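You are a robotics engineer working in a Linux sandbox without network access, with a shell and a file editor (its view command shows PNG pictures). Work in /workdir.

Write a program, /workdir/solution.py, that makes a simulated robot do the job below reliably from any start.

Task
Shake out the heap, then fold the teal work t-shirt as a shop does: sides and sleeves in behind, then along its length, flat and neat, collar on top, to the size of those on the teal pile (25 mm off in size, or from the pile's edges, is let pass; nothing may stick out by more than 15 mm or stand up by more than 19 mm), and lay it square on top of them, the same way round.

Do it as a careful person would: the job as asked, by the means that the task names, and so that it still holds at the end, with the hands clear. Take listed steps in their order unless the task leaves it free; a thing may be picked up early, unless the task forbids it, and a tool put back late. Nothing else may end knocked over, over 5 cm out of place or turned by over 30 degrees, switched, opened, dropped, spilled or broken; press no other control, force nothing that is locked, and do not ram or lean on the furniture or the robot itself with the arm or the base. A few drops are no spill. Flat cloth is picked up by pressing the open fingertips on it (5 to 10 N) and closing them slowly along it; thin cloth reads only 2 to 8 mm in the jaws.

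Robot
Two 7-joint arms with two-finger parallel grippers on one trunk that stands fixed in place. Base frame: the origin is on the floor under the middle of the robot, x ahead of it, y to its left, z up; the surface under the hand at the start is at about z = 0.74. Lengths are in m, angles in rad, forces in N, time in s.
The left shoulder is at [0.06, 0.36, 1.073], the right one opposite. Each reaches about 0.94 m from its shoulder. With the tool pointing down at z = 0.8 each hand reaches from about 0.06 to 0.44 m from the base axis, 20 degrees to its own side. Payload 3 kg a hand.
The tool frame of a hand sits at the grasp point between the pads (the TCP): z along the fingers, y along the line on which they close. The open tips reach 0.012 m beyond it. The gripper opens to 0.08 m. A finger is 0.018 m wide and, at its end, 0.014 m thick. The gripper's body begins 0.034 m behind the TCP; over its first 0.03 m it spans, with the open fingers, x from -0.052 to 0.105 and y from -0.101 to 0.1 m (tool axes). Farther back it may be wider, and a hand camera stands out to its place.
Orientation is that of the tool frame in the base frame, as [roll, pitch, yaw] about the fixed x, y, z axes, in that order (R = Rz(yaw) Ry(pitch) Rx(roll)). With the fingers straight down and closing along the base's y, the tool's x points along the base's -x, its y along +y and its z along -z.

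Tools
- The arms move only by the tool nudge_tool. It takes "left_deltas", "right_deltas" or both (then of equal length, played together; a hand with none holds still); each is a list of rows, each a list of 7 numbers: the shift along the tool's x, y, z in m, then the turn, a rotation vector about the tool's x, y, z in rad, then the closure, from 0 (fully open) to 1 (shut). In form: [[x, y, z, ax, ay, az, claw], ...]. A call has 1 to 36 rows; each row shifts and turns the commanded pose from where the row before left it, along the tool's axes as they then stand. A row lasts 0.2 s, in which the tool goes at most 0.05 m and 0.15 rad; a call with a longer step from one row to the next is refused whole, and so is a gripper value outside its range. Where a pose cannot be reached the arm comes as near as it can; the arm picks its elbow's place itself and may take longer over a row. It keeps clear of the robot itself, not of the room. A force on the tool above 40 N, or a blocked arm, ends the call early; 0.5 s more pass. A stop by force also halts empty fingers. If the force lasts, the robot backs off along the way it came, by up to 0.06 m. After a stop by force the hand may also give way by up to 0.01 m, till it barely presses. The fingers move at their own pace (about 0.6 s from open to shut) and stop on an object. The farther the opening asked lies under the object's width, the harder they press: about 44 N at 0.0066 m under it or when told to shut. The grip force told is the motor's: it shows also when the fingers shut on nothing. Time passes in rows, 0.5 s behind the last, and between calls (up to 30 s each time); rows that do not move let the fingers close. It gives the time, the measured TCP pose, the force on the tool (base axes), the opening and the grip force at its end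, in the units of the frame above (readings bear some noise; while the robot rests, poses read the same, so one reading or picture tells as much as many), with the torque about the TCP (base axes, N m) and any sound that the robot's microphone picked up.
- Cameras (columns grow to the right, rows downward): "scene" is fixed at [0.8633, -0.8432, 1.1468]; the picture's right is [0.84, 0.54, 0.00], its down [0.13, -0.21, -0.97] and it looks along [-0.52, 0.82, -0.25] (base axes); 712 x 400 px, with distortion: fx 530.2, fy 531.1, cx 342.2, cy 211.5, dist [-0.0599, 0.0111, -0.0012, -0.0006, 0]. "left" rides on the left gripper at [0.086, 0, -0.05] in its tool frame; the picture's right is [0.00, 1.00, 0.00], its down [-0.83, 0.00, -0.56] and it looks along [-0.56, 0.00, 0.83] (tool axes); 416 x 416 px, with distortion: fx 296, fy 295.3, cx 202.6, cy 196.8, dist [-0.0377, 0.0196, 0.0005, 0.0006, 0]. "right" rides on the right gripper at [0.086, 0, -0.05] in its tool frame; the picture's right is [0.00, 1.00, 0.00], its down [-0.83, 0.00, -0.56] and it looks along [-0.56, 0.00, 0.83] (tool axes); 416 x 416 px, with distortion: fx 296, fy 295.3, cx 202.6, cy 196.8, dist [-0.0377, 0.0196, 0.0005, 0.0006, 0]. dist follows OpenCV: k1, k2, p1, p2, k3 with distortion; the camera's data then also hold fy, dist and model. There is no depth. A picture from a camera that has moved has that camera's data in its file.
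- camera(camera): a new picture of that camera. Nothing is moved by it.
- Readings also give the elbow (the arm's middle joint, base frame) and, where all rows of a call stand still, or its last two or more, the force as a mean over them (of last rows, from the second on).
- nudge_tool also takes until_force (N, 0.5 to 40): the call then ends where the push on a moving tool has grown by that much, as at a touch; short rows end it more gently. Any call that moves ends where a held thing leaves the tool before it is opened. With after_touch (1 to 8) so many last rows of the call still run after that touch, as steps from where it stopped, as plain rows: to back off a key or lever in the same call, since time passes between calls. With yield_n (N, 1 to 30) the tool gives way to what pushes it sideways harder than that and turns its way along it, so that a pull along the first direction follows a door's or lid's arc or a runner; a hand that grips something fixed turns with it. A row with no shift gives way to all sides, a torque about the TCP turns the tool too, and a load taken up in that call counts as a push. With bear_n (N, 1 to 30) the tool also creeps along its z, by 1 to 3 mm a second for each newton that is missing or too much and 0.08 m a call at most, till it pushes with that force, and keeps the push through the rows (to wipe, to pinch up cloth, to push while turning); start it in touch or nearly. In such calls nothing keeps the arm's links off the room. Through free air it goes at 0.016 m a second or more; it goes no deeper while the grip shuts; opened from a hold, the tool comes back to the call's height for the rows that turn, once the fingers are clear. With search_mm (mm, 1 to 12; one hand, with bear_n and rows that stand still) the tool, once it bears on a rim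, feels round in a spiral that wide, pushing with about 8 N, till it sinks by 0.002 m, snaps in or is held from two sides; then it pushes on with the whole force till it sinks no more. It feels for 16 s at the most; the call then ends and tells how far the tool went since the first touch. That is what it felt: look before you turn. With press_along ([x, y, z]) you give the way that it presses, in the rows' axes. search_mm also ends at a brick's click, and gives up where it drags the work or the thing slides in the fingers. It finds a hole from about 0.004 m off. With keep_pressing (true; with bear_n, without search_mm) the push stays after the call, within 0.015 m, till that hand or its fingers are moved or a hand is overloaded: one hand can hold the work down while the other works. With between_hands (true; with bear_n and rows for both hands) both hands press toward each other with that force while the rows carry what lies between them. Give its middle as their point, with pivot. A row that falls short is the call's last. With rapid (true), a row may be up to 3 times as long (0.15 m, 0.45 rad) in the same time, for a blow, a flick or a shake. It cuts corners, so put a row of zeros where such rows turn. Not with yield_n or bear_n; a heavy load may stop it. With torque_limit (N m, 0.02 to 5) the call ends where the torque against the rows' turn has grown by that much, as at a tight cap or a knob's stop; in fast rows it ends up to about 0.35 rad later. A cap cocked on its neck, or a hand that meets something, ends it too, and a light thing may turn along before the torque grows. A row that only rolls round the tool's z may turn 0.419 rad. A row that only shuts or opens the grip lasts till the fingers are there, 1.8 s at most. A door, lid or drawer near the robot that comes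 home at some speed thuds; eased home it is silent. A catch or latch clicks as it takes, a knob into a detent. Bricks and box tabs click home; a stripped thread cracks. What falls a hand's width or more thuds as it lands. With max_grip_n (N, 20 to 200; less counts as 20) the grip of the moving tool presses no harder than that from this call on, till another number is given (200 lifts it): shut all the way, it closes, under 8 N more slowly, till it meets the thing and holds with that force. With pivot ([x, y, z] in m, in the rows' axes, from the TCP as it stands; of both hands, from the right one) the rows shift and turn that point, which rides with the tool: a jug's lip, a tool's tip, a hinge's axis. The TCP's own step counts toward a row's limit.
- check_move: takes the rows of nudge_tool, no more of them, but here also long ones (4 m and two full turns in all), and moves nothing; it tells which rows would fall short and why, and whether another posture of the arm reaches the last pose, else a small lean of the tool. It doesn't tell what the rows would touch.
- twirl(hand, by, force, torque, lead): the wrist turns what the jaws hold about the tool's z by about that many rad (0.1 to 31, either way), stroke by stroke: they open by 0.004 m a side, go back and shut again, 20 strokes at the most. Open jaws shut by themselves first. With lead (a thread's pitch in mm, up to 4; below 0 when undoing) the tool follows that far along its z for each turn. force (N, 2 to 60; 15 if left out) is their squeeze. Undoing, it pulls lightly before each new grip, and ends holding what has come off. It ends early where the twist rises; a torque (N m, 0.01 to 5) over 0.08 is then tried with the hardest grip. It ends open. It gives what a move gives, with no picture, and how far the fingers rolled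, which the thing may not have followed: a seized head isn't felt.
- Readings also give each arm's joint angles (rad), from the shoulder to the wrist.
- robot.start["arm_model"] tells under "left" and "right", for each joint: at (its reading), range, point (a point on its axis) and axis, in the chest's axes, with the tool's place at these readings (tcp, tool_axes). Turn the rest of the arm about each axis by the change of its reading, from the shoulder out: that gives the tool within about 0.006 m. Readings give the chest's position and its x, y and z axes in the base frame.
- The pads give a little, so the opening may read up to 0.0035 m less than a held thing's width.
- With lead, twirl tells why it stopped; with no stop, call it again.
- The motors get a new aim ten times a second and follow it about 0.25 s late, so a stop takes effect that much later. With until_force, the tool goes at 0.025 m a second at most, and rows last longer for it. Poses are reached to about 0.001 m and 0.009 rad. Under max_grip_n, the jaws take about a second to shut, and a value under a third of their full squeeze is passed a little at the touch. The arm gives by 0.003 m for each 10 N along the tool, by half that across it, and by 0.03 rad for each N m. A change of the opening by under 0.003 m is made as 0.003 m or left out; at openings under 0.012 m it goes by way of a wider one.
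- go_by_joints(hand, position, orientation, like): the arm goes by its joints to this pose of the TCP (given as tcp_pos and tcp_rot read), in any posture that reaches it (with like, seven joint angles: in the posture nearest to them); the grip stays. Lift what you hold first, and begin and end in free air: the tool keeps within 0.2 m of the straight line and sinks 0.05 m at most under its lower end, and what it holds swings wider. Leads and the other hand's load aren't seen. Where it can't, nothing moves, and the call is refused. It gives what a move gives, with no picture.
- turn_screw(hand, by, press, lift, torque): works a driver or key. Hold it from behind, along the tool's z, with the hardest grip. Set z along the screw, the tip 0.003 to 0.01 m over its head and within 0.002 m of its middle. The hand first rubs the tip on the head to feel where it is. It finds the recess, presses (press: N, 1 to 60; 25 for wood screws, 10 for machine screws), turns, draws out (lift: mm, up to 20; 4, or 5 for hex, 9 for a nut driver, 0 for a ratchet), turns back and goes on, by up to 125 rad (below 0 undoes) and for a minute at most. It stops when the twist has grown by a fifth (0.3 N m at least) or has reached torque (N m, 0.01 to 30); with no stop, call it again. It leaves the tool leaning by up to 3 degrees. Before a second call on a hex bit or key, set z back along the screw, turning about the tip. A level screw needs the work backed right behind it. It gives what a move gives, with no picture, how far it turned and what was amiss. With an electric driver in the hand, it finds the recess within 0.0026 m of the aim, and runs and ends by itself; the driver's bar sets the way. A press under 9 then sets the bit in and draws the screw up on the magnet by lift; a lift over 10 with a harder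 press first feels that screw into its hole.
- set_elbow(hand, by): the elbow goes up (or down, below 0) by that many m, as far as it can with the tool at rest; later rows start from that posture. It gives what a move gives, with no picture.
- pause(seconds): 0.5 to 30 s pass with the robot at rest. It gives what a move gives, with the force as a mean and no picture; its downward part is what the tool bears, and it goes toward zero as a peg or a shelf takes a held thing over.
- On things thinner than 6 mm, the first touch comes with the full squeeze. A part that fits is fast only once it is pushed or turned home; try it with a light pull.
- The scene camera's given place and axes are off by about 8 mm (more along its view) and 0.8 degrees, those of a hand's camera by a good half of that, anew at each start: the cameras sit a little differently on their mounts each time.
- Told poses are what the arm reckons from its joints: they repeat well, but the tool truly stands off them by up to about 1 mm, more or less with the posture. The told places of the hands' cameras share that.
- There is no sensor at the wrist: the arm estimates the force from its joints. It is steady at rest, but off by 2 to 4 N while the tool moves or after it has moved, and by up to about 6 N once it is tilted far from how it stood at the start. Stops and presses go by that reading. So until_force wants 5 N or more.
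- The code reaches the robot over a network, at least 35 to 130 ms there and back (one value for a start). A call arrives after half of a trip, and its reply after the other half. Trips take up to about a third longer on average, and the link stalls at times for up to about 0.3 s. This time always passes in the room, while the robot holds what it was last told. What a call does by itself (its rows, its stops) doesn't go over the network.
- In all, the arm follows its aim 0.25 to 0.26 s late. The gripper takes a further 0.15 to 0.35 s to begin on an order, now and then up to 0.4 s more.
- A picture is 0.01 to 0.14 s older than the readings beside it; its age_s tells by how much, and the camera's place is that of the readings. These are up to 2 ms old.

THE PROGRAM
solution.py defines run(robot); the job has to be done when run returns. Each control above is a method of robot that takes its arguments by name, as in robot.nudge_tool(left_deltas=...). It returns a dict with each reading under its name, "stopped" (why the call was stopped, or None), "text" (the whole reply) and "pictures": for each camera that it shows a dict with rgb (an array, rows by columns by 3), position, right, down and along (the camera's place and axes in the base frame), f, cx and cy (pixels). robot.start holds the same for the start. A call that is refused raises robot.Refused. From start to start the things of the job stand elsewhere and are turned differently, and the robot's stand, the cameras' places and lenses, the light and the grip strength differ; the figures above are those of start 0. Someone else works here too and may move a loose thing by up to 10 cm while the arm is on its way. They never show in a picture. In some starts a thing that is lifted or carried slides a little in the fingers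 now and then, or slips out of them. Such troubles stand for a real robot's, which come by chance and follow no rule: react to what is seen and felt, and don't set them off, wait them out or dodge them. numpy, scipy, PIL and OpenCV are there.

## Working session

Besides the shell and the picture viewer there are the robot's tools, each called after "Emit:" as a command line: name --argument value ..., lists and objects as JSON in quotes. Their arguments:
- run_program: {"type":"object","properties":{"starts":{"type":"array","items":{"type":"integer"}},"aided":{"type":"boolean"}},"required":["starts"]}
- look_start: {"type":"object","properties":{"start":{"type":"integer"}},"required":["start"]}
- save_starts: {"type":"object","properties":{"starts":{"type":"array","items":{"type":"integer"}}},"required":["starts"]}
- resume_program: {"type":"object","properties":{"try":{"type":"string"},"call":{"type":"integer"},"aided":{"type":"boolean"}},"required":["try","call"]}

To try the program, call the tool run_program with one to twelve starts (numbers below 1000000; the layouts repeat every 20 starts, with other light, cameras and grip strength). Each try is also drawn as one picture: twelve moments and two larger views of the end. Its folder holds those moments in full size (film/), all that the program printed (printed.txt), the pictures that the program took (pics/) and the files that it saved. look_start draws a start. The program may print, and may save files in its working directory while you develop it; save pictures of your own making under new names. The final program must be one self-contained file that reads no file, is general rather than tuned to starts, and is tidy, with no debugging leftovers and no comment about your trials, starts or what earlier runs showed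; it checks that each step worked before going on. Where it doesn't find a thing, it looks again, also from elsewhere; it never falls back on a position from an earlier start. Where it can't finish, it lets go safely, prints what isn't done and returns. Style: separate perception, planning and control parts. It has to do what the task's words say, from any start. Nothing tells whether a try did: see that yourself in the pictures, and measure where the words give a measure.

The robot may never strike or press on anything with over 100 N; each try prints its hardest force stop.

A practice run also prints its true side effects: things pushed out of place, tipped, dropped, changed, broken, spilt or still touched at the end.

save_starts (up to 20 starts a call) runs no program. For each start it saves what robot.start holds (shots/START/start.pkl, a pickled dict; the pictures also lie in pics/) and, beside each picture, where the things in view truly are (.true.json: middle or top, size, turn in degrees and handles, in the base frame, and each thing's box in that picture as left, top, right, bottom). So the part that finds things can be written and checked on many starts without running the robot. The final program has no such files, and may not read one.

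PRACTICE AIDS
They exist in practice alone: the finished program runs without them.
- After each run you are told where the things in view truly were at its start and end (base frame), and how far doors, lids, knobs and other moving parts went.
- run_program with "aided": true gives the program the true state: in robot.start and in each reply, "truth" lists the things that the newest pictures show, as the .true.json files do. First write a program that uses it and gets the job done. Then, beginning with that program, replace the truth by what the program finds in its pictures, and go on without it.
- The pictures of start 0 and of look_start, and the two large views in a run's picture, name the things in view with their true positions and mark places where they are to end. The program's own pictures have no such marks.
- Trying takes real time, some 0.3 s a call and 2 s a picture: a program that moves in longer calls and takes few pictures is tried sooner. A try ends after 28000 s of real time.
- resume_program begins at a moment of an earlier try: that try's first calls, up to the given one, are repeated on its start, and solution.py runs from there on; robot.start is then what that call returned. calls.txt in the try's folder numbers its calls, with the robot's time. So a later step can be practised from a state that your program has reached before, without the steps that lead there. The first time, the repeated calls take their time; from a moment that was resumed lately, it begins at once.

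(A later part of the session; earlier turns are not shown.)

View /workdir/dev/v.png

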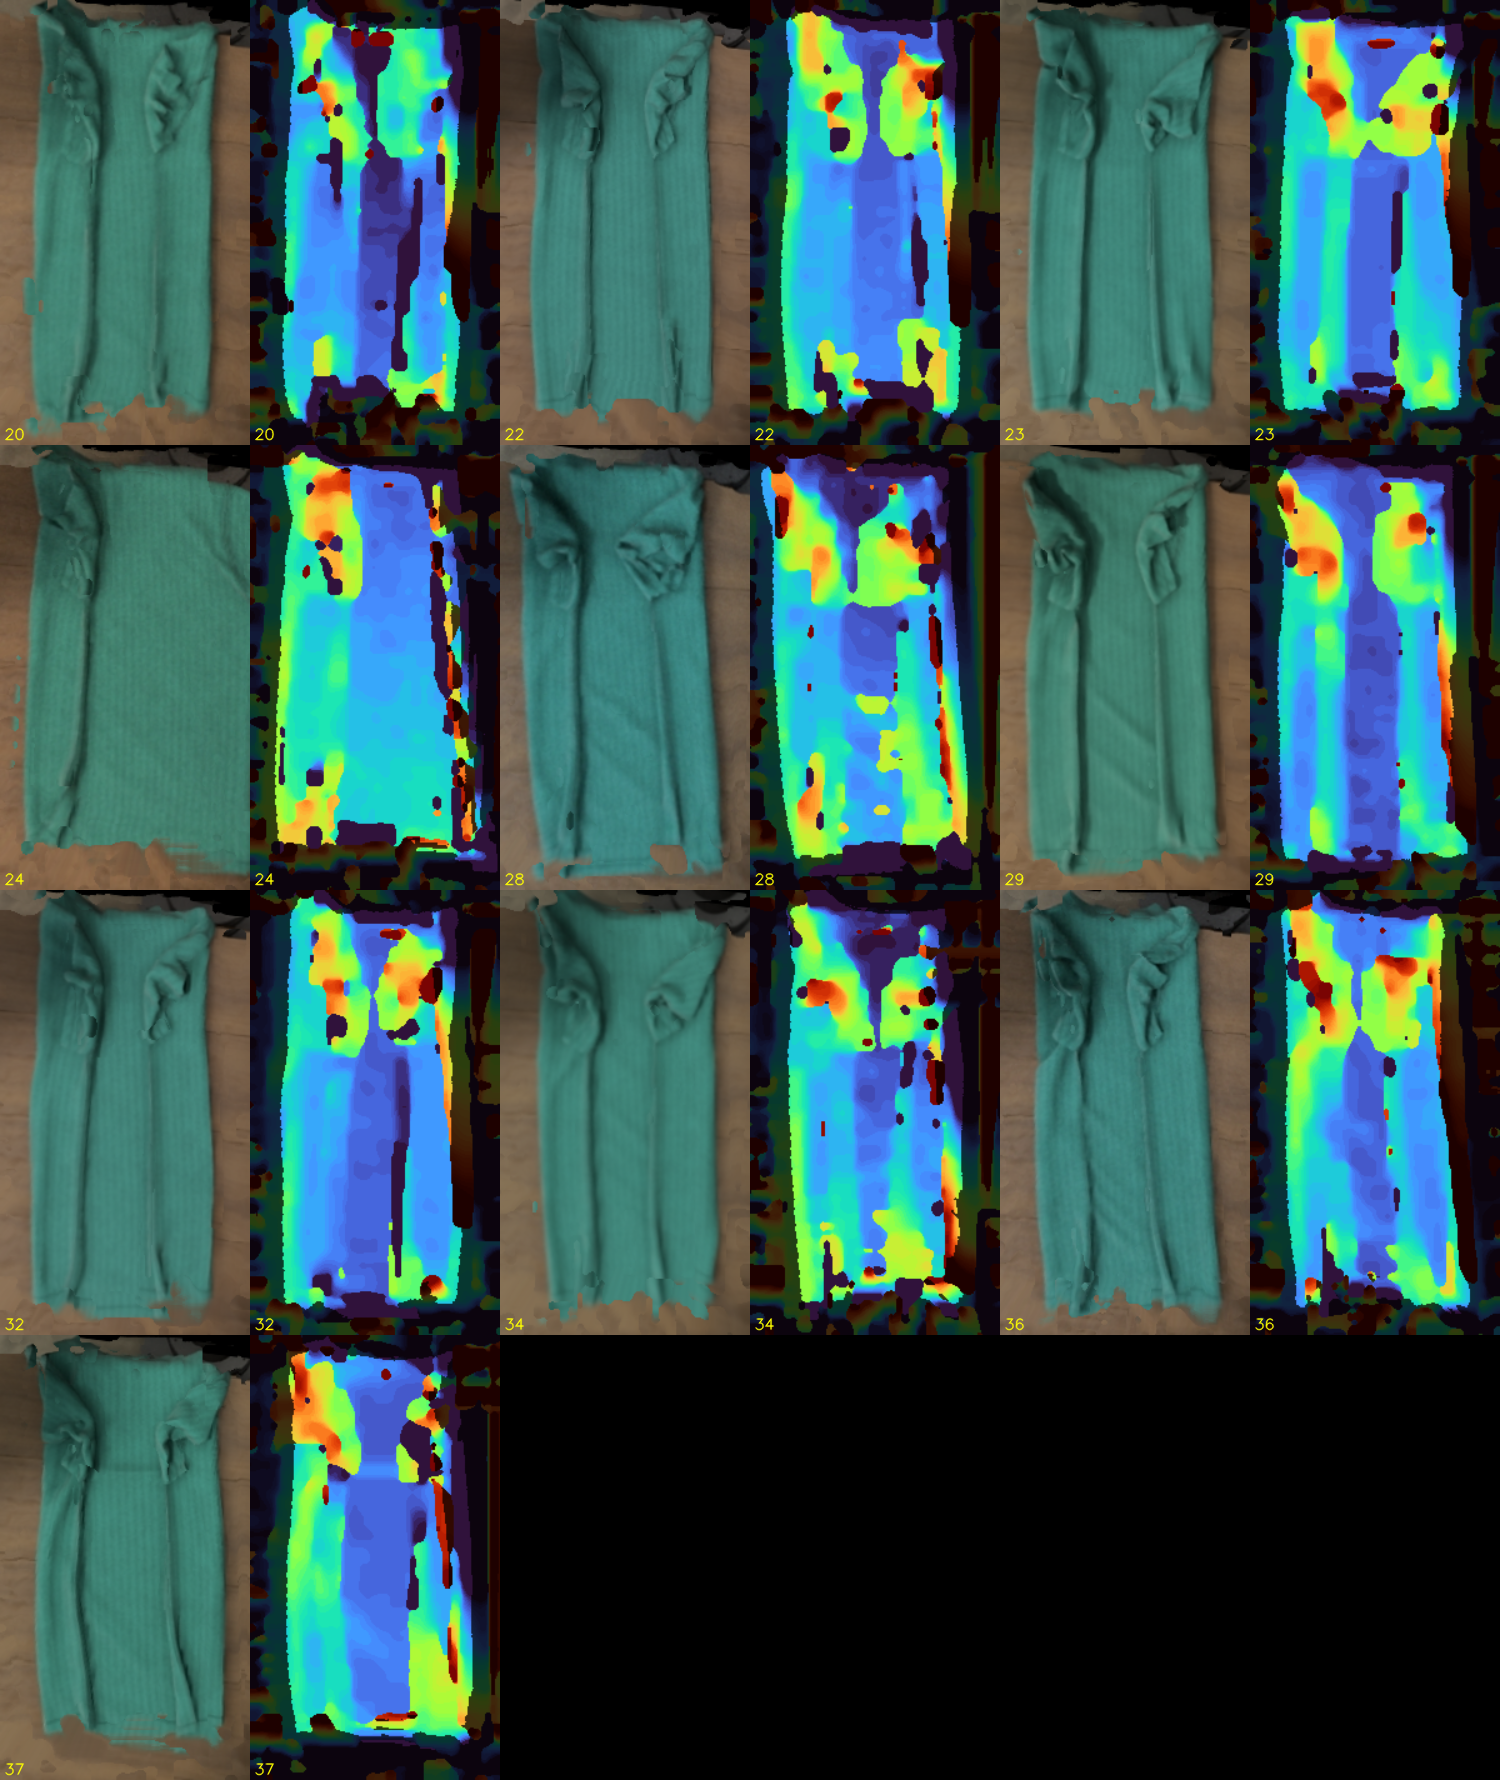

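```bash
cd /workdir; ls; wc -l src/*; cat src/1_head.py; cat src/2_see.py
```

```text
build.py
dev
pics
runs
shots
solution.py
src
src_old1
src_old2
start0
   67 src/1_head.py
  333 src/2_see.py
  212 src/3_plan.py
  117 src/4_ctrl.py
  356 src/5_job.py
   58 src/9_dev.py
 1143 total
"""Shake out a t-shirt, fold it as a shop does and lay it square on the pile."""
import contextlib
import re

import cv2
import numpy as np
from scipy.ndimage import map_coordinates
from scipy.optimize import least_squares
from scipy.spatial.transform import Rotation

TABLE = 0.74
HANDS = ("left", "right")
OTHER = {"left": "right", "right": "left"}
SIDE = {"left": 1, "right": -1}
SHOULDER = {"left": np.array([0.06, 0.36, 1.073]), "right": np.array([0.06, -0.36, 1.073])}
REACH = (0.27, 0.87)
QUARTER = np.pi / 2
rad = np.radians


class Trouble(Exception):
    """A step did not come out as it should."""


def vec(*values):
    return np.array(values, float)


def norm(v):
    return float(np.linalg.norm(v))


def unit(v):
    return np.asarray(v, float) / max(norm(v), 1e-9)


def heading(a):
    return vec(np.cos(a), np.sin(a))


def angle(v):
    return float(np.arctan2(v[1], v[0]))


def perp(v):
    return vec(-v[1], v[0])


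def wrap(a, period=2 * np.pi):
    return (a + period / 2) % period - period / 2


class Frame:
    """Axes on the table: v runs along the heading, u to the left of it."""

    def __init__(self, origin, turn):
        self.origin, self.turn = np.asarray(origin, float), turn
        self.along, self.across = heading(turn), perp(heading(turn))

    def point(self, v, u):
        return self.origin + np.multiply.outer(v, self.along) + np.multiply.outer(u, self.across)

    def coords(self, points):
        offset = np.asarray(points)[..., :2] - self.origin
        return offset @ self.along, offset @ self.across


# ---------------------------------------------------------------- perception

CELL = 0.002
MAP_ORIGIN = vec(0.14, -1.12)
MAP_SHAPE = (500, 780)
MAP_POINTS = MAP_ORIGIN + CELL * np.stack(np.indices(MAP_SHAPE), -1)
ON_TABLE = (abs(MAP_POINTS[..., 0] - 0.68) < 0.4) & (MAP_POINTS[..., 1] < 0.17)
MOUNT_SPREAD = vec(0.004, 0.004, 0.004, 0.008, 0.008, 0.008)
PILE_TOP = 0.785
HEM = (0.40, 0.54)


def at_height(points, z):
    points = np.asarray(points, float)
    return np.concatenate([points, np.full(points.shape[:-1] + (1,), z)], -1)


def cells(points):
    """Map columns and rows of table points, in OpenCV's order."""
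    return ((np.asarray(points) - MAP_ORIGIN) / CELL)[..., ::-1]


def disc(radius):
    size = 2 * int(round(radius)) + 1
    return cv2.getStructuringElement(cv2.MORPH_ELLIPSE, (size, size))


class View:
    """One picture with its camera model and its cloth pixels."""

    def __init__(self, picture, mount=np.zeros(6)):
        self.rgb = np.asarray(picture["rgb"])
        self.told_eye = np.asarray(picture["position"], float)
        self.told_axes = np.array([picture["right"], picture["down"], picture["along"]], float)
        self.focal = vec(picture["f"], picture.get("fy", picture["f"]))
        self.centre = vec(picture["cx"], picture["cy"])
        self.dist = np.array(picture.get("dist", [0] * 5), float)
        self.remount(mount)
        red, green, blue = cv2.split(cv2.GaussianBlur(self.rgb.astype(np.float32), (0, 0), 0.7))
        self.cloth = (green - red > 0.14 * (green + red) + 2) & (green > 0.85 * blue)
        rows, columns = np.indices(self.cloth.shape)
        self.clear = (rows < self.centre[1] + 0.26 * self.focal[1]) | (abs(columns - self.centre[0]) < 0.27 * self.focal[0])

    def remount(self, mount):
        """Correct the told camera place by a shift and a turn in the camera's own axes."""
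        self.eye = self.told_eye + mount[:3] @ self.told_axes
        self.axes = Rotation.from_rotvec(mount[3:]).as_matrix().T @ self.told_axes

    def project(self, points):
        local = (np.asarray(points, float) - self.eye) @ self.axes.T
        depth = np.maximum(local[..., 2], 1e-6)
        x, y = local[..., 0] / depth, local[..., 1] / depth
        k1, k2, p1, p2, k3 = self.dist
        r2 = np.minimum(x * x + y * y, 2.0)
        gain = 1 + r2 * (k1 + r2 * (k2 + r2 * k3))
        u = x * gain + 2 * p1 * x * y + p2 * (r2 + 2 * x * x)
        v = y * gain + p1 * (r2 + 2 * y * y) + 2 * p2 * x * y
        return np.clip(self.centre + self.focal * np.stack([u, v], -1), -3000, 3000)

    def on_plane(self, pixels, z):
        matrix = np.eye(3)
        matrix[[0, 1], [0, 1]], matrix[:2, 2] = self.focal, self.centre
        flat = cv2.undistortPoints(np.asarray(pixels, float).reshape(-1, 1, 2), matrix, self.dist)
        rays = at_height(flat[:, 0], 1.0) @ self.axes
        return self.eye[:2] + rays[:, :2] * (z - self.eye[2]) / rays[:, 2:]

    def sample(self, image, points):
        """The image's values at a two-dimensional array of points in space."""
        pixels = self.project(points).astype(np.float32)
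        return cv2.remap(image.astype(np.float32), pixels[..., 0], pixels[..., 1], cv2.INTER_LINEAR)

    def from_above(self, image, z):
        return self.sample(image, at_height(MAP_POINTS, z))

    def beside(self, pile):
        """The pixels that do not show the pile."""
        box = np.concatenate([at_height(pile.corners(0.012), z) for z in (TABLE, PILE_TOP + 0.005)])
        hidden = np.zeros(self.cloth.shape, np.uint8)
        if ((box - self.eye) @ self.axes[2]).min() > 0.05:
            cv2.fillConvexPoly(hidden, cv2.convexHull(self.project(box).astype(np.int32)), 1)
        return hidden == 0

    def grain(self):
        """The fine pattern of the table top on the map, and where it can be seen."""
        bare = cv2.erode((self.clear & ~self.cloth).astype(np.uint8), disc(5))
        seen = (self.from_above(bare, TABLE) > 0.99) & ON_TABLE
        shade = self.from_above(np.log(self.rgb.mean(2) + 8), TABLE)
        weight = seen.astype(np.float32)
        fine, broad = (cv2.GaussianBlur(shade * weight, (0, 0), s) / (cv2.GaussianBlur(weight, (0, 0), s) + 1e-6)
                       for s in (0.9, 5))
        return np.clip(fine - broad, -0.06, 0.06) * weight, seen


def match_grain(first, second, search):
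    """Places of the table top that two grain maps both show: (place, place, weight matrix)."""
    half = 28
    for row in range(half + search, MAP_SHAPE[0] - half - search, half):
        for column in range(half + search, MAP_SHAPE[1] - half - search, half):
            inner = np.s_[row - half:row + half + 1, column - half:column + half + 1]
            outer = np.s_[row - half - search:row + half + search + 1, column - half - search:column + half + search + 1]
            if (first[1][inner] & second[1][inner]).mean() < 0.7:
                continue
            score = cv2.matchTemplate(second[0][outer], first[0][inner], cv2.TM_CCOEFF_NORMED)
            _, best, _, (c, r) = cv2.minMaxLoc(score)
            if best < 0.4 or min(r, c) < 1 or max(r, c) >= 2 * search:
                continue
            near = score[r - 1:r + 2, c - 1:c + 2]
            slope = vec(near[2, 1] - near[0, 1], near[1, 2] - near[1, 0]) / 2
            bend = np.maximum(2 * best - vec(near[2, 1] + near[0, 1], near[1, 2] + near[1, 0]), 1e-3)
            shift = vec(r, c) - search + slope / bend
            yield MAP_POINTS[row, column], MAP_POINTS[row, column] + CELL * shift, np.sqrt(bend / 0.2)


def calibrate(views):
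    """The mount correction under which the views of one camera agree on the table's grain."""
    mount = np.zeros(6)
    for search in (16, 5):
        grains = [view.grain() for view in views]
        pairs = []
        for i, j in zip(*np.triu_indices(len(views), 1)):
            found = list(match_grain(grains[i], grains[j], search))
            if found:
                a, b, weights = map(np.array, zip(*found))
                pairs.append((views[i], views[i].project(at_height(a, TABLE)),
                              views[j], views[j].project(at_height(b, TABLE)), weights))

        def misfit(trial):
            for view in views:
                view.remount(trial)
            gaps = [((one.on_plane(p, TABLE) - two.on_plane(q, TABLE)) * w).ravel() for one, p, two, q, w in pairs]
            return np.concatenate(gaps + [0.001 * trial / MOUNT_SPREAD])

        for scale in (0.004, 0.0007):
            mount = least_squares(misfit, mount, loss="cauchy", f_scale=scale, x_scale=MOUNT_SPREAD).x
        r = misfit(mount)
        dbg('calib', mount[:3] * 1e3, np.degrees(mount[3:]), [len(p[1]) for p in pairs], np.percentile(abs(r), [50, 80]) * 1e3)  #DEV
    return mount


class Rectangle(Frame):
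    """A folded shirt or the pile, seen from above; the origin is its middle."""

    def __init__(self, origin, turn, length, width):
        super().__init__(origin, turn)
        self.length, self.width = length, width

    def outside(self, points):
        """How far points lie beyond the edges."""
        v, u = self.coords(points)
        return np.maximum(abs(v) - self.length / 2, abs(u) - self.width / 2)

    def moved_to(self, frame):
        return Rectangle(frame.origin, frame.turn, self.length, self.width)

    def corners(self, margin=0.0):
        return self.point(vec(-1, -1, 1, 1) * (self.length / 2 + margin),
                          vec(-1, 1, 1, -1) * (self.width / 2 + margin))


class Patch:
    """A connected piece of cloth on the table map."""

    def __init__(self, mask):
        contours, _ = cv2.findContours(mask.astype(np.uint8), cv2.RETR_EXTERNAL, cv2.CHAIN_APPROX_NONE)
        contour = max(contours, key=len)
        self.mask = cv2.drawContours(np.zeros(MAP_SHAPE, np.uint8), [contour], -1, 1, -1) > 0
        self.outline = MAP_ORIGIN + CELL * contour[:, 0, ::-1]
        self.points = MAP_POINTS[self.mask]
        self.area = len(self.points) * CELL ** 2
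        self.middle = self.points.mean(0)

    def inward(self, place, radius=0.06):
        near = self.points[np.linalg.norm(self.points - place, axis=1) < radius]
        return unit(near.mean(0) - place)

    def tip(self, way):
        """The end that lies farthest along a direction."""
        reach = self.points @ way
        return self.points[reach > reach.max() - 0.005].mean(0)

    def lobes(self):
        """Places on the outline, those that stick out most first."""
        kernel = disc(0.1 / CELL).astype(np.float32)
        filled = cv2.filter2D(self.mask.astype(np.float32), -1, kernel / kernel.sum())
        columns, rows = np.round(cells(self.outline)).astype(int).T
        found = []
        for place in self.outline[np.argsort(filled[rows, columns])]:
            if all(norm(place - other) > 0.08 for other in found):
                found.append(place)
        return found


def patches(mask, least=0.004):
    """The pieces of a mask, the largest first."""
    clean = cv2.morphologyEx(mask.astype(np.uint8), cv2.MORPH_OPEN, disc(1))
    clean = cv2.morphologyEx(clean, cv2.MORPH_CLOSE, disc(2))
    _, labels, stats, _ = cv2.connectedComponentsWithStats(clean)
    order = 1 + np.argsort(-stats[1:, cv2.CC_STAT_AREA])
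    return [Patch(labels == k) for k in order if stats[k, cv2.CC_STAT_AREA] * CELL ** 2 > least]


def find_shirt(views, pile, z=TABLE + 0.005):
    """The largest piece of cloth beside the pile that no view shows as bare table."""
    cloth, bare = np.zeros((2, *MAP_SHAPE), bool)
    for view in views:
        cloth |= view.from_above(view.cloth & view.beside(pile), z) > 0.5
        bare |= view.from_above(~view.cloth & view.clear & view.beside(pile), z) > 0.5
    found = patches(cloth & ~bare, 0.001)
    return found[0] if found else None


def find_pile(view):
    """The piece of cloth that fills its bounding rectangle best."""
    best, best_fill = None, 0.88
    for patch in patches(view.from_above(view.cloth, PILE_TOP) > 0.5, 0.05):
        middle, size, degrees = cv2.minAreaRect(patch.outline.astype(np.float32))
        turn = wrap(rad(degrees) + (QUARTER if size[1] > size[0] else 0), np.pi)
        fill = patch.area / (size[0] * size[1])
        if fill > best_fill:
            best, best_fill = Rectangle(middle, turn, max(size), min(size)), fill
    return best


def track_pile(view, pile):
    """The pile near its last known place, also where the shirt lies against it."""
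    step, half = 0.004, 0.28
    grid = step * (np.stack(np.indices((201, 201)), -1) - 100)
    seen = view.sample(view.cloth, at_height(pile.origin + grid, PILE_TOP))
    count = int(half / step)
    local = grid[100 - count:101 + count, 100 - count:101 + count]
    best = (0.6, pile)
    for turn in pile.turn + rad(np.arange(-30, 31, 2)):
        outside = pile.moved_to(Frame((0, 0), turn)).outside(local)
        inner, outer = (outside < 0) & (outside > -0.04), (outside > 0) & (outside < 0.04)
        template = (inner / inner.sum() - outer / outer.sum()).astype(np.float32)
        _, score, _, (column, row) = cv2.minMaxLoc(cv2.matchTemplate(seen, template, cv2.TM_CCORR))
        if score > best[0]:
            best = (score, pile.moved_to(Frame(pile.origin + grid[row + count, column + count], turn)))
    return best[1]


def hanging_length(view, pile, grip):
    """How far the cloth hangs down from a grip, seen from the side."""
    normal = unit(grip[:2] - view.eye[:2])
    drop, aside = np.meshgrid(np.arange(0.05, 0.9, 0.004), np.arange(-0.25, 0.25, 0.004), indexing="ij")
    sheet = np.dstack([grip[:2] + aside[..., None] * perp(normal), grip[2] - drop])
    seen = (view.sample(view.cloth & view.beside(pile), sheet) > 0.5).astype(np.uint8)
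    count, labels, stats, _ = cv2.connectedComponentsWithStats(seen)
    if count < 2:
        return 0.0
    largest = labels == 1 + np.argmax(stats[1:, cv2.CC_STAT_AREA])
    return float(drop[largest].max()) if drop[largest].min() < 0.25 else 0.0


def find_hem(patch):
    """The two square corners of a straight far edge, by hand; None if the hem does not lie out."""
    corners = {hand: patch.tip(unit(vec(1, SIDE[hand]))) for hand in HANDS}
    edge = corners["left"] - corners["right"]
    frame = Frame((corners["left"] + corners["right"]) / 2, angle(edge) - QUARTER)
    v, u = frame.coords(patch.points)
    behind = (v > -0.16) & (abs(u) < norm(edge) / 2)
    filled = behind.sum() * CELL ** 2 / max(0.16 * norm(edge), 1e-9)
    beside = ((v > -0.16) & (abs(u) > norm(edge) / 2 + 0.04)).sum() * CELL ** 2
    dbg('hem?', norm(edge), filled, v.max(), beside)  #DEV
    return corners if HEM[0] < norm(edge) < HEM[1] and filled > 0.88 and v.max() < 0.03 and beside < 0.002 else None


def find_collar(patch):
    """The frame of the collar's notch in the outline, with v into the cloth; None if there is no such notch."""
    mask, outline = patch.mask.astype(np.uint8), patch.outline
    gap = CELL * (cv2.distanceTransform(mask, cv2.DIST_L2, 5) - cv2.distanceTransform(1 - mask, cv2.DIST_L2, 5))
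    u = np.linspace(-0.13, 0.13, 53)
    v = np.interp(abs(u), [0, 0.03, 0.055, 0.077, 0.092, 0.13], [0, -0.003, -0.009, -0.02, -0.004, 0.011])

    def misfit(trial):
        return map_coordinates(gap, cells(Frame(trial[:2], trial[2]).point(v, u)).T[::-1], order=1, mode="nearest")

    ahead, behind = np.roll(outline, -25, 0), np.roll(outline, 25, 0)
    trials = sorted((vec(*place, angle(perp(way))) for place, way in zip(outline[::3], (ahead - behind)[::3])),
                    key=lambda trial: norm(misfit(trial)))
    best = min((least_squares(misfit, trial, diff_step=1e-3) for trial in trials[:6]), key=lambda fit: fit.cost)
    dbg('collar', best.x, np.std(best.fun) * 1000)  #DEV
    return Frame(best.x[:2], best.x[2]) if np.std(best.fun) < 0.0042 else None


def shows_front(view, collar):
    """Whether the deep, darker band of the front neckline lies behind the collar's notch."""
    out, u = np.meshgrid(np.arange(-0.032, 0.052, 0.002), np.linspace(-0.05, 0.05, 26), indexing="ij")
    v = 0.088 - 7.5 * u ** 2 + out
    shade = view.sample(np.log(view.rgb[..., 1] + 8.0), at_height(collar.point(v, u), TABLE + 0.003))
    steps = [np.median(2 * shade[k + 10:k + 16].mean(0) - shade[k:k + 8].mean(0) - shade[k + 18:k + 26].mean(0)) for k in range(17)]
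    dbg('neckline', max(steps), np.argmax(steps))  #DEV
    return max(steps) > 0.055


def fit_body(patch, guess):
    """The frame of a shirt or strip that lies flat: origin in the middle of the hem, v away from the collar."""
    frame = guess
    for _ in range(3):
        v, u = frame.coords(patch.points)
        hem = np.percentile(v, 99)
        levels = hem - np.arange(0.05, 0.36, 0.02)
        spans = np.array([(u[band].min(), u[band].max()) for band in (abs(v - level) < 0.01 for level in levels) if band.any()])
        if len(spans) < len(levels):
            raise Trouble("the shirt does not lie out at full length")
        slope, offset = np.polyfit(levels, spans.mean(1), 1)
        frame = Frame(frame.point(hem, offset + slope * hem), frame.turn + np.arctan(slope))
    hem = end_of(patch, frame)
    return Rectangle(frame.point(hem, 0), frame.turn, hem - frame.coords(patch.points)[0].min(),
                     float(np.median(np.ptp(spans, axis=1))))


def end_of(patch, frame):
    """How far along the frame the middle of the cloth reaches."""
    v, u = frame.coords(patch.points)
    return float(np.median([v[abs(u - level) < 0.01].max(initial=-1) for level in np.linspace(-0.1, 0.1, 11)]))


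def edge_at(patch, frame, level, side):
    """How far to one side the cloth reaches at a level along the frame."""
    v, u = frame.coords(patch.points)
    return float((side * u[abs(v - level) < 0.012]).max(initial=0))


def sleeve_end(patch, body, side, hand):
    """The outermost place (v, u) of a sleeve that lies on the table within a hand's reach."""
    v, u = body.coords(patch.points)
    inside = cv2.erode((patch.mask & ON_TABLE).astype(np.uint8), disc(6))[patch.mask] > 0
    near = np.linalg.norm(patch.points - SHOULDER[hand][:2], axis=1) < REACH[1] - 0.01
    best = np.argmax(np.where(inside & near, side * u - 8 * (v + 0.72 * body.length) ** 2, -np.inf))
    return v[best], side * u[best]
```

```bash
cd /workdir; cat src/3_plan.py src/4_ctrl.py
```

```text
# ------------------------------------------------------------------ planning
# A pose is [x, y, z, yaw, lean_x, lean_y, closure]. With yaw 0 the jaws close along y and the
# camera is on the robot's side; lean is the way the fingers point off the vertical, times the angle.
# A closure of NaN leaves the jaws as they are.

DOWN = np.diag([-1.0, 1.0, -1.0])
CAMERA_PLACE = vec(0.086, 0, -0.05)
CAMERA_AXIS = vec(-0.561, 0, 0.828)
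KEEP = np.nan
FINGER_HALF = 0.009
BOARD_RIM = 0.014
SHARPEST_BEND = 3.0
BESIDE = Frame((0.495, -0.43), rad(9))
CARRY_LEAN = {"left": rad(35), "right": 0.0}


def tool_axes(yaw, lean):
    tilt = Rotation.from_rotvec([lean[1], -lean[0], 0])
    return (tilt * Rotation.from_rotvec([0, 0, yaw])).as_matrix() @ DOWN


def yaw_and_lean(axes):
    lean = unit(axes[:2, 2]) * np.arccos(np.clip(-axes[2, 2], -1, 1))
    level = tool_axes(0, lean)
    return np.arctan2(-axes[:, 0] @ level[:, 1], axes[:, 0] @ level[:, 0]), lean


def azimuth(hand, place):
    return angle(np.asarray(place)[:2] - SHOULDER[hand][:2])


def middle_yaw(hand, place):
    """The yaw at which the wrist stands in the middle of its range."""
    return azimuth(hand, place) - SIDE[hand] * np.pi / 4


def stretch(hand, place, lean):
    """The distance from shoulder to wrist that a pose needs; the arm allows 0.719 m."""
    fingers = tool_axes(0, lean)[:, 2]
    flange = np.asarray(place) - 0.21 * fingers - SHOULDER[hand]
    along = flange @ fingers
    return np.hypot(along, norm(flange - along * fingers) - 0.088)


def easy_lean(hand, place, way=None, most=90, limit=0.68):
    """The least lean along a direction that keeps the elbow bent."""
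    way = heading(azimuth(hand, place)) if way is None else way
    tilts = rad(np.arange(0, most + 1.0, 2))
    needs = np.array([stretch(hand, place, tilt * way) for tilt in tilts])
    return tilts[np.argmax(needs <= max(limit, needs.min() + 0.004))] * way


def pose(hand, place, yaw=None, lean=None, closure=KEEP):
    yaw = azimuth(hand, place) if yaw is None else yaw
    lean = easy_lean(hand, place) if lean is None else lean
    if np.isscalar(lean):
        lean = lean * heading(azimuth(hand, place))
    middle = middle_yaw(hand, place)
    return vec(*place, middle + wrap(yaw - middle), *lean, closure)


def camera_pose(hand, eye, target, yaw=None):
    """The pose that puts a hand's camera at a place and aims it at a target."""
    sight = unit(target - eye)
    yaw = angle(sight) if yaw is None else yaw
    lean = least_squares(lambda lean: tool_axes(yaw, lean) @ CAMERA_AXIS - sight, [0, 0]).x
    return pose(hand, eye - tool_axes(yaw, lean) @ CAMERA_PLACE, yaw, lean, 0.0)


def shifted(start, dx=0.0, dy=0.0, dz=0.0, closure=None):
    moved = start + vec(dx, dy, dz, 0, 0, 0, 0)
    if closure is not None:
        moved[6] = closure
    return moved


def turn_between(a, b):
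    return Rotation.from_matrix(tool_axes(a[3], a[4:6]).T @ tool_axes(b[3], b[4:6])).magnitude()


def interpolate(starts, ways, step, turn):
    """One pose per row for each hand; the hands pass their way points together."""
    now, paths = dict(starts), {hand: [] for hand in ways}
    for k in range(max(map(len, ways.values()))):
        goals, count = {}, 1
        for hand, way in ways.items():
            goal = way[min(k, len(way) - 1)]
            goals[hand] = np.where(np.isnan(goal), now[hand], goal)
            marks = np.linspace(now[hand], goals[hand], 5)
            turned = sum(turn_between(a, b) for a, b in zip(marks, marks[1:]))
            count = max(count, int(np.ceil(max(norm(marks[-1, :3] - marks[0, :3]) / step, turned / turn))))
        for hand in ways:
            paths[hand] += list(np.linspace(now[hand], goals[hand], count + 1)[1:])
        now = goals
    return paths


def calmed(path, rows):
    """A path averaged over one swing of the hanging cloth, so that it leaves no swing behind."""
    padded = np.array([path[0]] * (rows - 1) + list(path) + [path[-1]] * (rows - 1))
    return [padded[k:k + rows].mean(0) for k in range(len(path) + rows - 1)]


def to_rows(place, axes, path, scale=1):
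    """Poses as steps in the tool's own axes."""
    rows = []
    for goal in path:
        shift = axes.T @ (goal[:3] - place)
        turn = Rotation.from_matrix(axes.T @ tool_axes(goal[3], goal[4:6])).as_rotvec()
        shift *= min(1, 0.0499 * scale / max(norm(shift), 1e-9))
        turn *= min(1, 0.1499 * scale / max(norm(turn), 1e-9))
        rows.append([*map(float, shift), *map(float, turn), float(np.clip(goal[6], 0, 1))])
        place, axes = place + axes @ shift, axes @ Rotation.from_rotvec(turn).as_matrix()
    return rows


def pinch_pose(hand, place, closing, near_yaw=None):
    """Fingertips on the cloth, closing along a direction, with the wrist in easy range.

    Far out the hand has to lean. It then closes across its reach with the camera on the high side,
    so that both fingertips and nothing else meet the table."""
    tcp = vec(*place, TABLE + 0.012)
    lean = easy_lean(hand, tcp, most=34, limit=0.70)
    if norm(lean) > rad(5):
        return pose(hand, tcp, azimuth(hand, place) + np.pi, lean)
    near_yaw = middle_yaw(hand, place) if near_yaw is None else near_yaw
    return pose(hand, tcp, near_yaw + wrap(angle(closing) + QUARTER - near_yaw, np.pi), 0)


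def can_pinch(hand, place, pile):
    """Within reach, on the table, and with room for the palm beside the pile."""
    column, row = np.clip(np.round(cells(place)).astype(int), 0, np.array(MAP_SHAPE[::-1]) - 1)
    return ON_TABLE[row, column] and pile.outside(place) > 0.1 and REACH[0] < norm(place - SHOULDER[hand][:2]) < REACH[1]


def sheet_pose(hand, place, yaw, forward):
    """A hand that holds up an edge: it leans only across that edge."""
    return pose(hand, place, yaw, easy_lean(hand, place, forward))


def upright_pose(hand, place, yaw):
    """A hand as upright as its reach allows."""
    return pose(hand, place, yaw, easy_lean(hand, place, most=60, limit=0.70))


def carrying_poses(frame, v, holds, z):
    """Both hands at the corners of the packet's fold.

    A turn within the hanging cloth would pleat it, so each keeps its lean along the fold; both swing about the fold."""
    for swing in rad(np.arange(0, 61, 3)):
        poses = {}
        for hand, u in holds.items():
            leaning = tool_axes(frame.turn - SIDE[hand] * QUARTER, -SIDE[hand] * CARRY_LEAN[hand] * frame.across)
            yaw, lean = yaw_and_lean(tool_axes(0, swing * frame.along) @ DOWN @ leaning)
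            poses[hand] = pose(hand, vec(*frame.point(v, u), z), yaw, lean)
        if all(stretch(hand, p[:3], p[4:6]) < 0.712 for hand, p in poses.items()):
            break
    return poses


def low_pose(hand, place, most=50):
    """A hand that reaches across under the other arm: the farther out, the flatter."""
    far = norm(place[:2] - SHOULDER[hand][:2])
    return pose(hand, place, azimuth(hand, place) + np.pi, rad(np.clip(110 * (far - 0.35), 0, most)))


def fold_arc(grip, landing, rise, first, last):
    """Places on a flattened half circle from a grip to its landing, at two heights over the table."""
    return [vec(*(grip + (landing - grip) * (1 - np.cos(t)) / 2),
                TABLE + first + (last - first) * t / np.pi + rise * norm(landing - grip) / 2 * np.sin(t))
            for t in np.linspace(0, np.pi, 9)[1:]]


def place_beside(shirt, pile):
    """Where both hands reach the pile: as close to the folded shirt as its board allows."""
    v, u = BESIDE.coords(shirt.points)
    edge = u[abs(v) < pile.length / 2 + 0.02].min(initial=0.3)
    return Frame(BESIDE.point(0, min(edge - pile.width / 2 - BOARD_RIM - 0.02, 0.02)), BESIDE.turn)


def push_tracks(pile, goal, side):
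    """Two strokes that push the board by one long edge; each lists the fingertips' frames.

    The board only runs square to the pushed edge, so it is steered along two arcs,
    each pushed off its middle by what the bend needs."""
    travel = goal.origin - pile.origin
    first, last, length = pile.turn - side * QUARTER, goal.turn - side * QUARTER, norm(travel) / 2
    between = first + wrap(2 * angle(travel) - (first + last) / 2 - first)
    between = np.clip(between, max(first, last) - SHARPEST_BEND * length, min(first, last) + SHARPEST_BEND * length)
    start, tracks = pile.origin, []
    for a, b in ((first, between), (between, last)):
        bend = (b - a) / length
        offset = -np.clip(0.024 * bend * (1 + 0.08 * bend ** 2), -0.11, 0.11)
        middles = [Frame(start + t * length * heading(a + t * (b - a) / 2), a + t * (b - a)) for t in np.linspace(0, 1, 5)]
        tracks.append([Frame(m.point(-pile.width / 2 - BOARD_RIM - FINGER_HALF, offset), m.turn) for m in middles])
        start = middles[-1].origin
    return tracks


def pushing_pose(frame, back, z, flat):
    """The open right hand at the board's edge: nearly upright, or flat so that its palm stays off the shirt on top."""
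    yaw, lean = (frame.turn + np.pi, rad(49)) if flat else (frame.turn, rad(9))
    return pose("right", vec(*frame.point(-back, 0), z), yaw, lean * frame.along, 0.0)


def laying_track(pile, length):
    """Places (v, z) of the fold while a hanging packet is laid from the pile's far end to its near end."""
    near, top = -pile.length / 2 + 0.016, PILE_TOP + 0.003
    return [(near + length + 0.005, top + length + 0.03), (near + length - 0.05, top + length - 0.035),
            (near + length / 2 - 0.01, top + length / 2 + 0.012), (near + 0.03, top + 0.06), (near, top + 0.035)]


# ------------------------------------------------------------------- control

PINCH_OPENING = 1 - 0.05 / 0.08
PINCH_FORCE = 7
HELD_WIDTH = 0.0015


class Arms:
    """Moves the two hands and keeps their newest readings."""

    def __init__(self, robot):
        self.robot = robot
        self.readings = dict(robot.start)
        self.mounts = {hand: np.zeros(6) for hand in HANDS}
        self.closure = {hand: 1.0 if self.width(hand) < 0.02 else 0.0 for hand in HANDS}

    def place(self, hand):
        return np.array(self.readings[hand + "_tcp_pos"], float)

    def axes(self, hand):
        return Rotation.from_euler("xyz", self.readings[hand + "_tcp_rot"]).as_matrix()

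    def width(self, hand):
        return self.readings[hand + "_gripper_width"]

    def holds(self, hand):
        return self.closure[hand] > 0.9 and self.width(hand) > HELD_WIDTH

    def here(self, hand):
        place, (yaw, lean) = self.place(hand), yaw_and_lean(self.axes(hand))
        guess = azimuth(hand, place) + SIDE[hand] * self.readings[hand + "_joint angles"][6]
        return vec(*place, guess + wrap(yaw - guess), *lean, KEEP)

    def send(self, rows, **options):
        """One call; returns how many rows ran, since a row that falls short is the call's last."""
        try:
            reply = self.robot.nudge_tool(**{hand + "_deltas": r for hand, r in rows.items()}, **options)
        except self.robot.Refused as refusal:
            raise Trouble(f"a move was refused: {refusal}") from refusal
        self.readings.update(reply)
        short = [int(row) for row in re.findall(r"as far as the arm can: row (\d+)", reply["text"])]
        ran = min(short, default=max(map(len, rows.values())))
        self.closure.update({hand: r[ran - 1][6] for hand, r in rows.items()})
        if reply.get("stopped") and "until_force" not in options:
            raise Trouble(reply["stopped"])
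        return ran

    def play(self, paths, slack=0.03, **options):
        scale, done = 3 if options.get("rapid") else 1, 0
        while done < max(map(len, paths.values())):
            done += self.send({hand: to_rows(self.place(hand), self.axes(hand), path[done:done + 36], scale)
                               for hand, path in paths.items()}, **options)
        for hand, path in paths.items():
            miss = norm(self.place(hand) - path[-1][:3])
            if miss > .006: dbg('SHORT', hand, miss, path[-1])  #DEV
            if miss > slack:
                raise Trouble(f"the {hand} hand did not get to its place")

    def go(self, ways, step=0.048, turn=0.14, calm=0, **options):
        """Move hands through way points: {hand: pose or list of poses}."""
        ways = {hand: way if isinstance(way, list) else [way] for hand, way in ways.items()}
        starts = {hand: shifted(self.here(hand), closure=self.closure[hand]) for hand in ways}
        paths = interpolate(starts, ways, step, turn)
        if calm:
            paths = {hand: calmed([starts[hand]] + path, calm)[1:] for hand, path in paths.items()}
        self.play(paths, **options)

    def unwind(self, hand):
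        """Bring the elbow back over the line from shoulder to hand, if it has strayed."""
        joints = list(self.readings[hand + "_joint angles"])
        if abs(joints[2]) > 0.7:
            like = [joints[0] + joints[2], joints[1], 0.0, *joints[3:]]
            dbg('unwind', hand, joints)  #DEV
            with contextlib.suppress(self.robot.Refused):
                self.readings.update(self.robot.go_by_joints(hand=hand, position=list(self.readings[hand + "_tcp_pos"]),
                                                             orientation=list(self.readings[hand + "_tcp_rot"]), like=like))

    def look(self, hand):
        reply = self.robot.camera(camera=hand)
        self.readings.update(reply)
        return View(reply["pictures"][hand], self.mounts[hand])

    def press(self, hands, force, closure, rows=2):
        self.send({hand: [[0] * 6 + [closure]] * rows for hand in hands}, bear_n=force)

    def touch_down(self, hand):
        """Feel for the surface just under the fingertips; returns the hand's height there."""
        for _ in range(4):
            self.press([hand], PINCH_FORCE, self.closure[hand], 6)
            if self.readings[hand + "_contact_force"][2] > 0.7 * PINCH_FORCE:
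                return self.place(hand)[2]
        raise Trouble(f"the {hand} hand does not find the table")

    def pinch(self, poses, opening=PINCH_OPENING):
        """Press the open fingertips on the cloth and close them along it."""
        self.go({hand: [shifted(p, dz=0.07, closure=opening), shifted(p, dz=0.01, closure=opening)]
                 for hand, p in poses.items()}, slack=0.012)
        self.press(poses, PINCH_FORCE, opening)
        self.send({hand: [[0] * 6 + [1]] for hand in poses}, bear_n=PINCH_FORCE)
        self.check_grip(poses)

    def check_grip(self, hands):
        for hand in hands:
            if not self.holds(hand):
                raise Trouble(f"the {hand} hand holds no cloth")

    def let_go(self, hands, rise=0.1):
        """Open the jaws and draw them off the cloth."""
        heights = [0.001, 0.002, 0.003, 0.004, 0.005, 0.02, *np.linspace(0.02, rise, 2 + int(rise / 0.05))[1:]]
        self.play({hand: [shifted(self.here(hand), dz=dz, closure=PINCH_OPENING) for dz in heights] for hand in hands})

    def wipe_off(self, hands, stroke):
        """Open the jaws and stroke the pinched edge over as they leave."""
        self.send({hand: [[0] * 6 + [0.7]] for hand in hands})
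        self.go({hand: [shifted(self.here(hand), *stroke, dz) for dz in (0.002, 0.1)] for hand in hands}, step=0.03)
```

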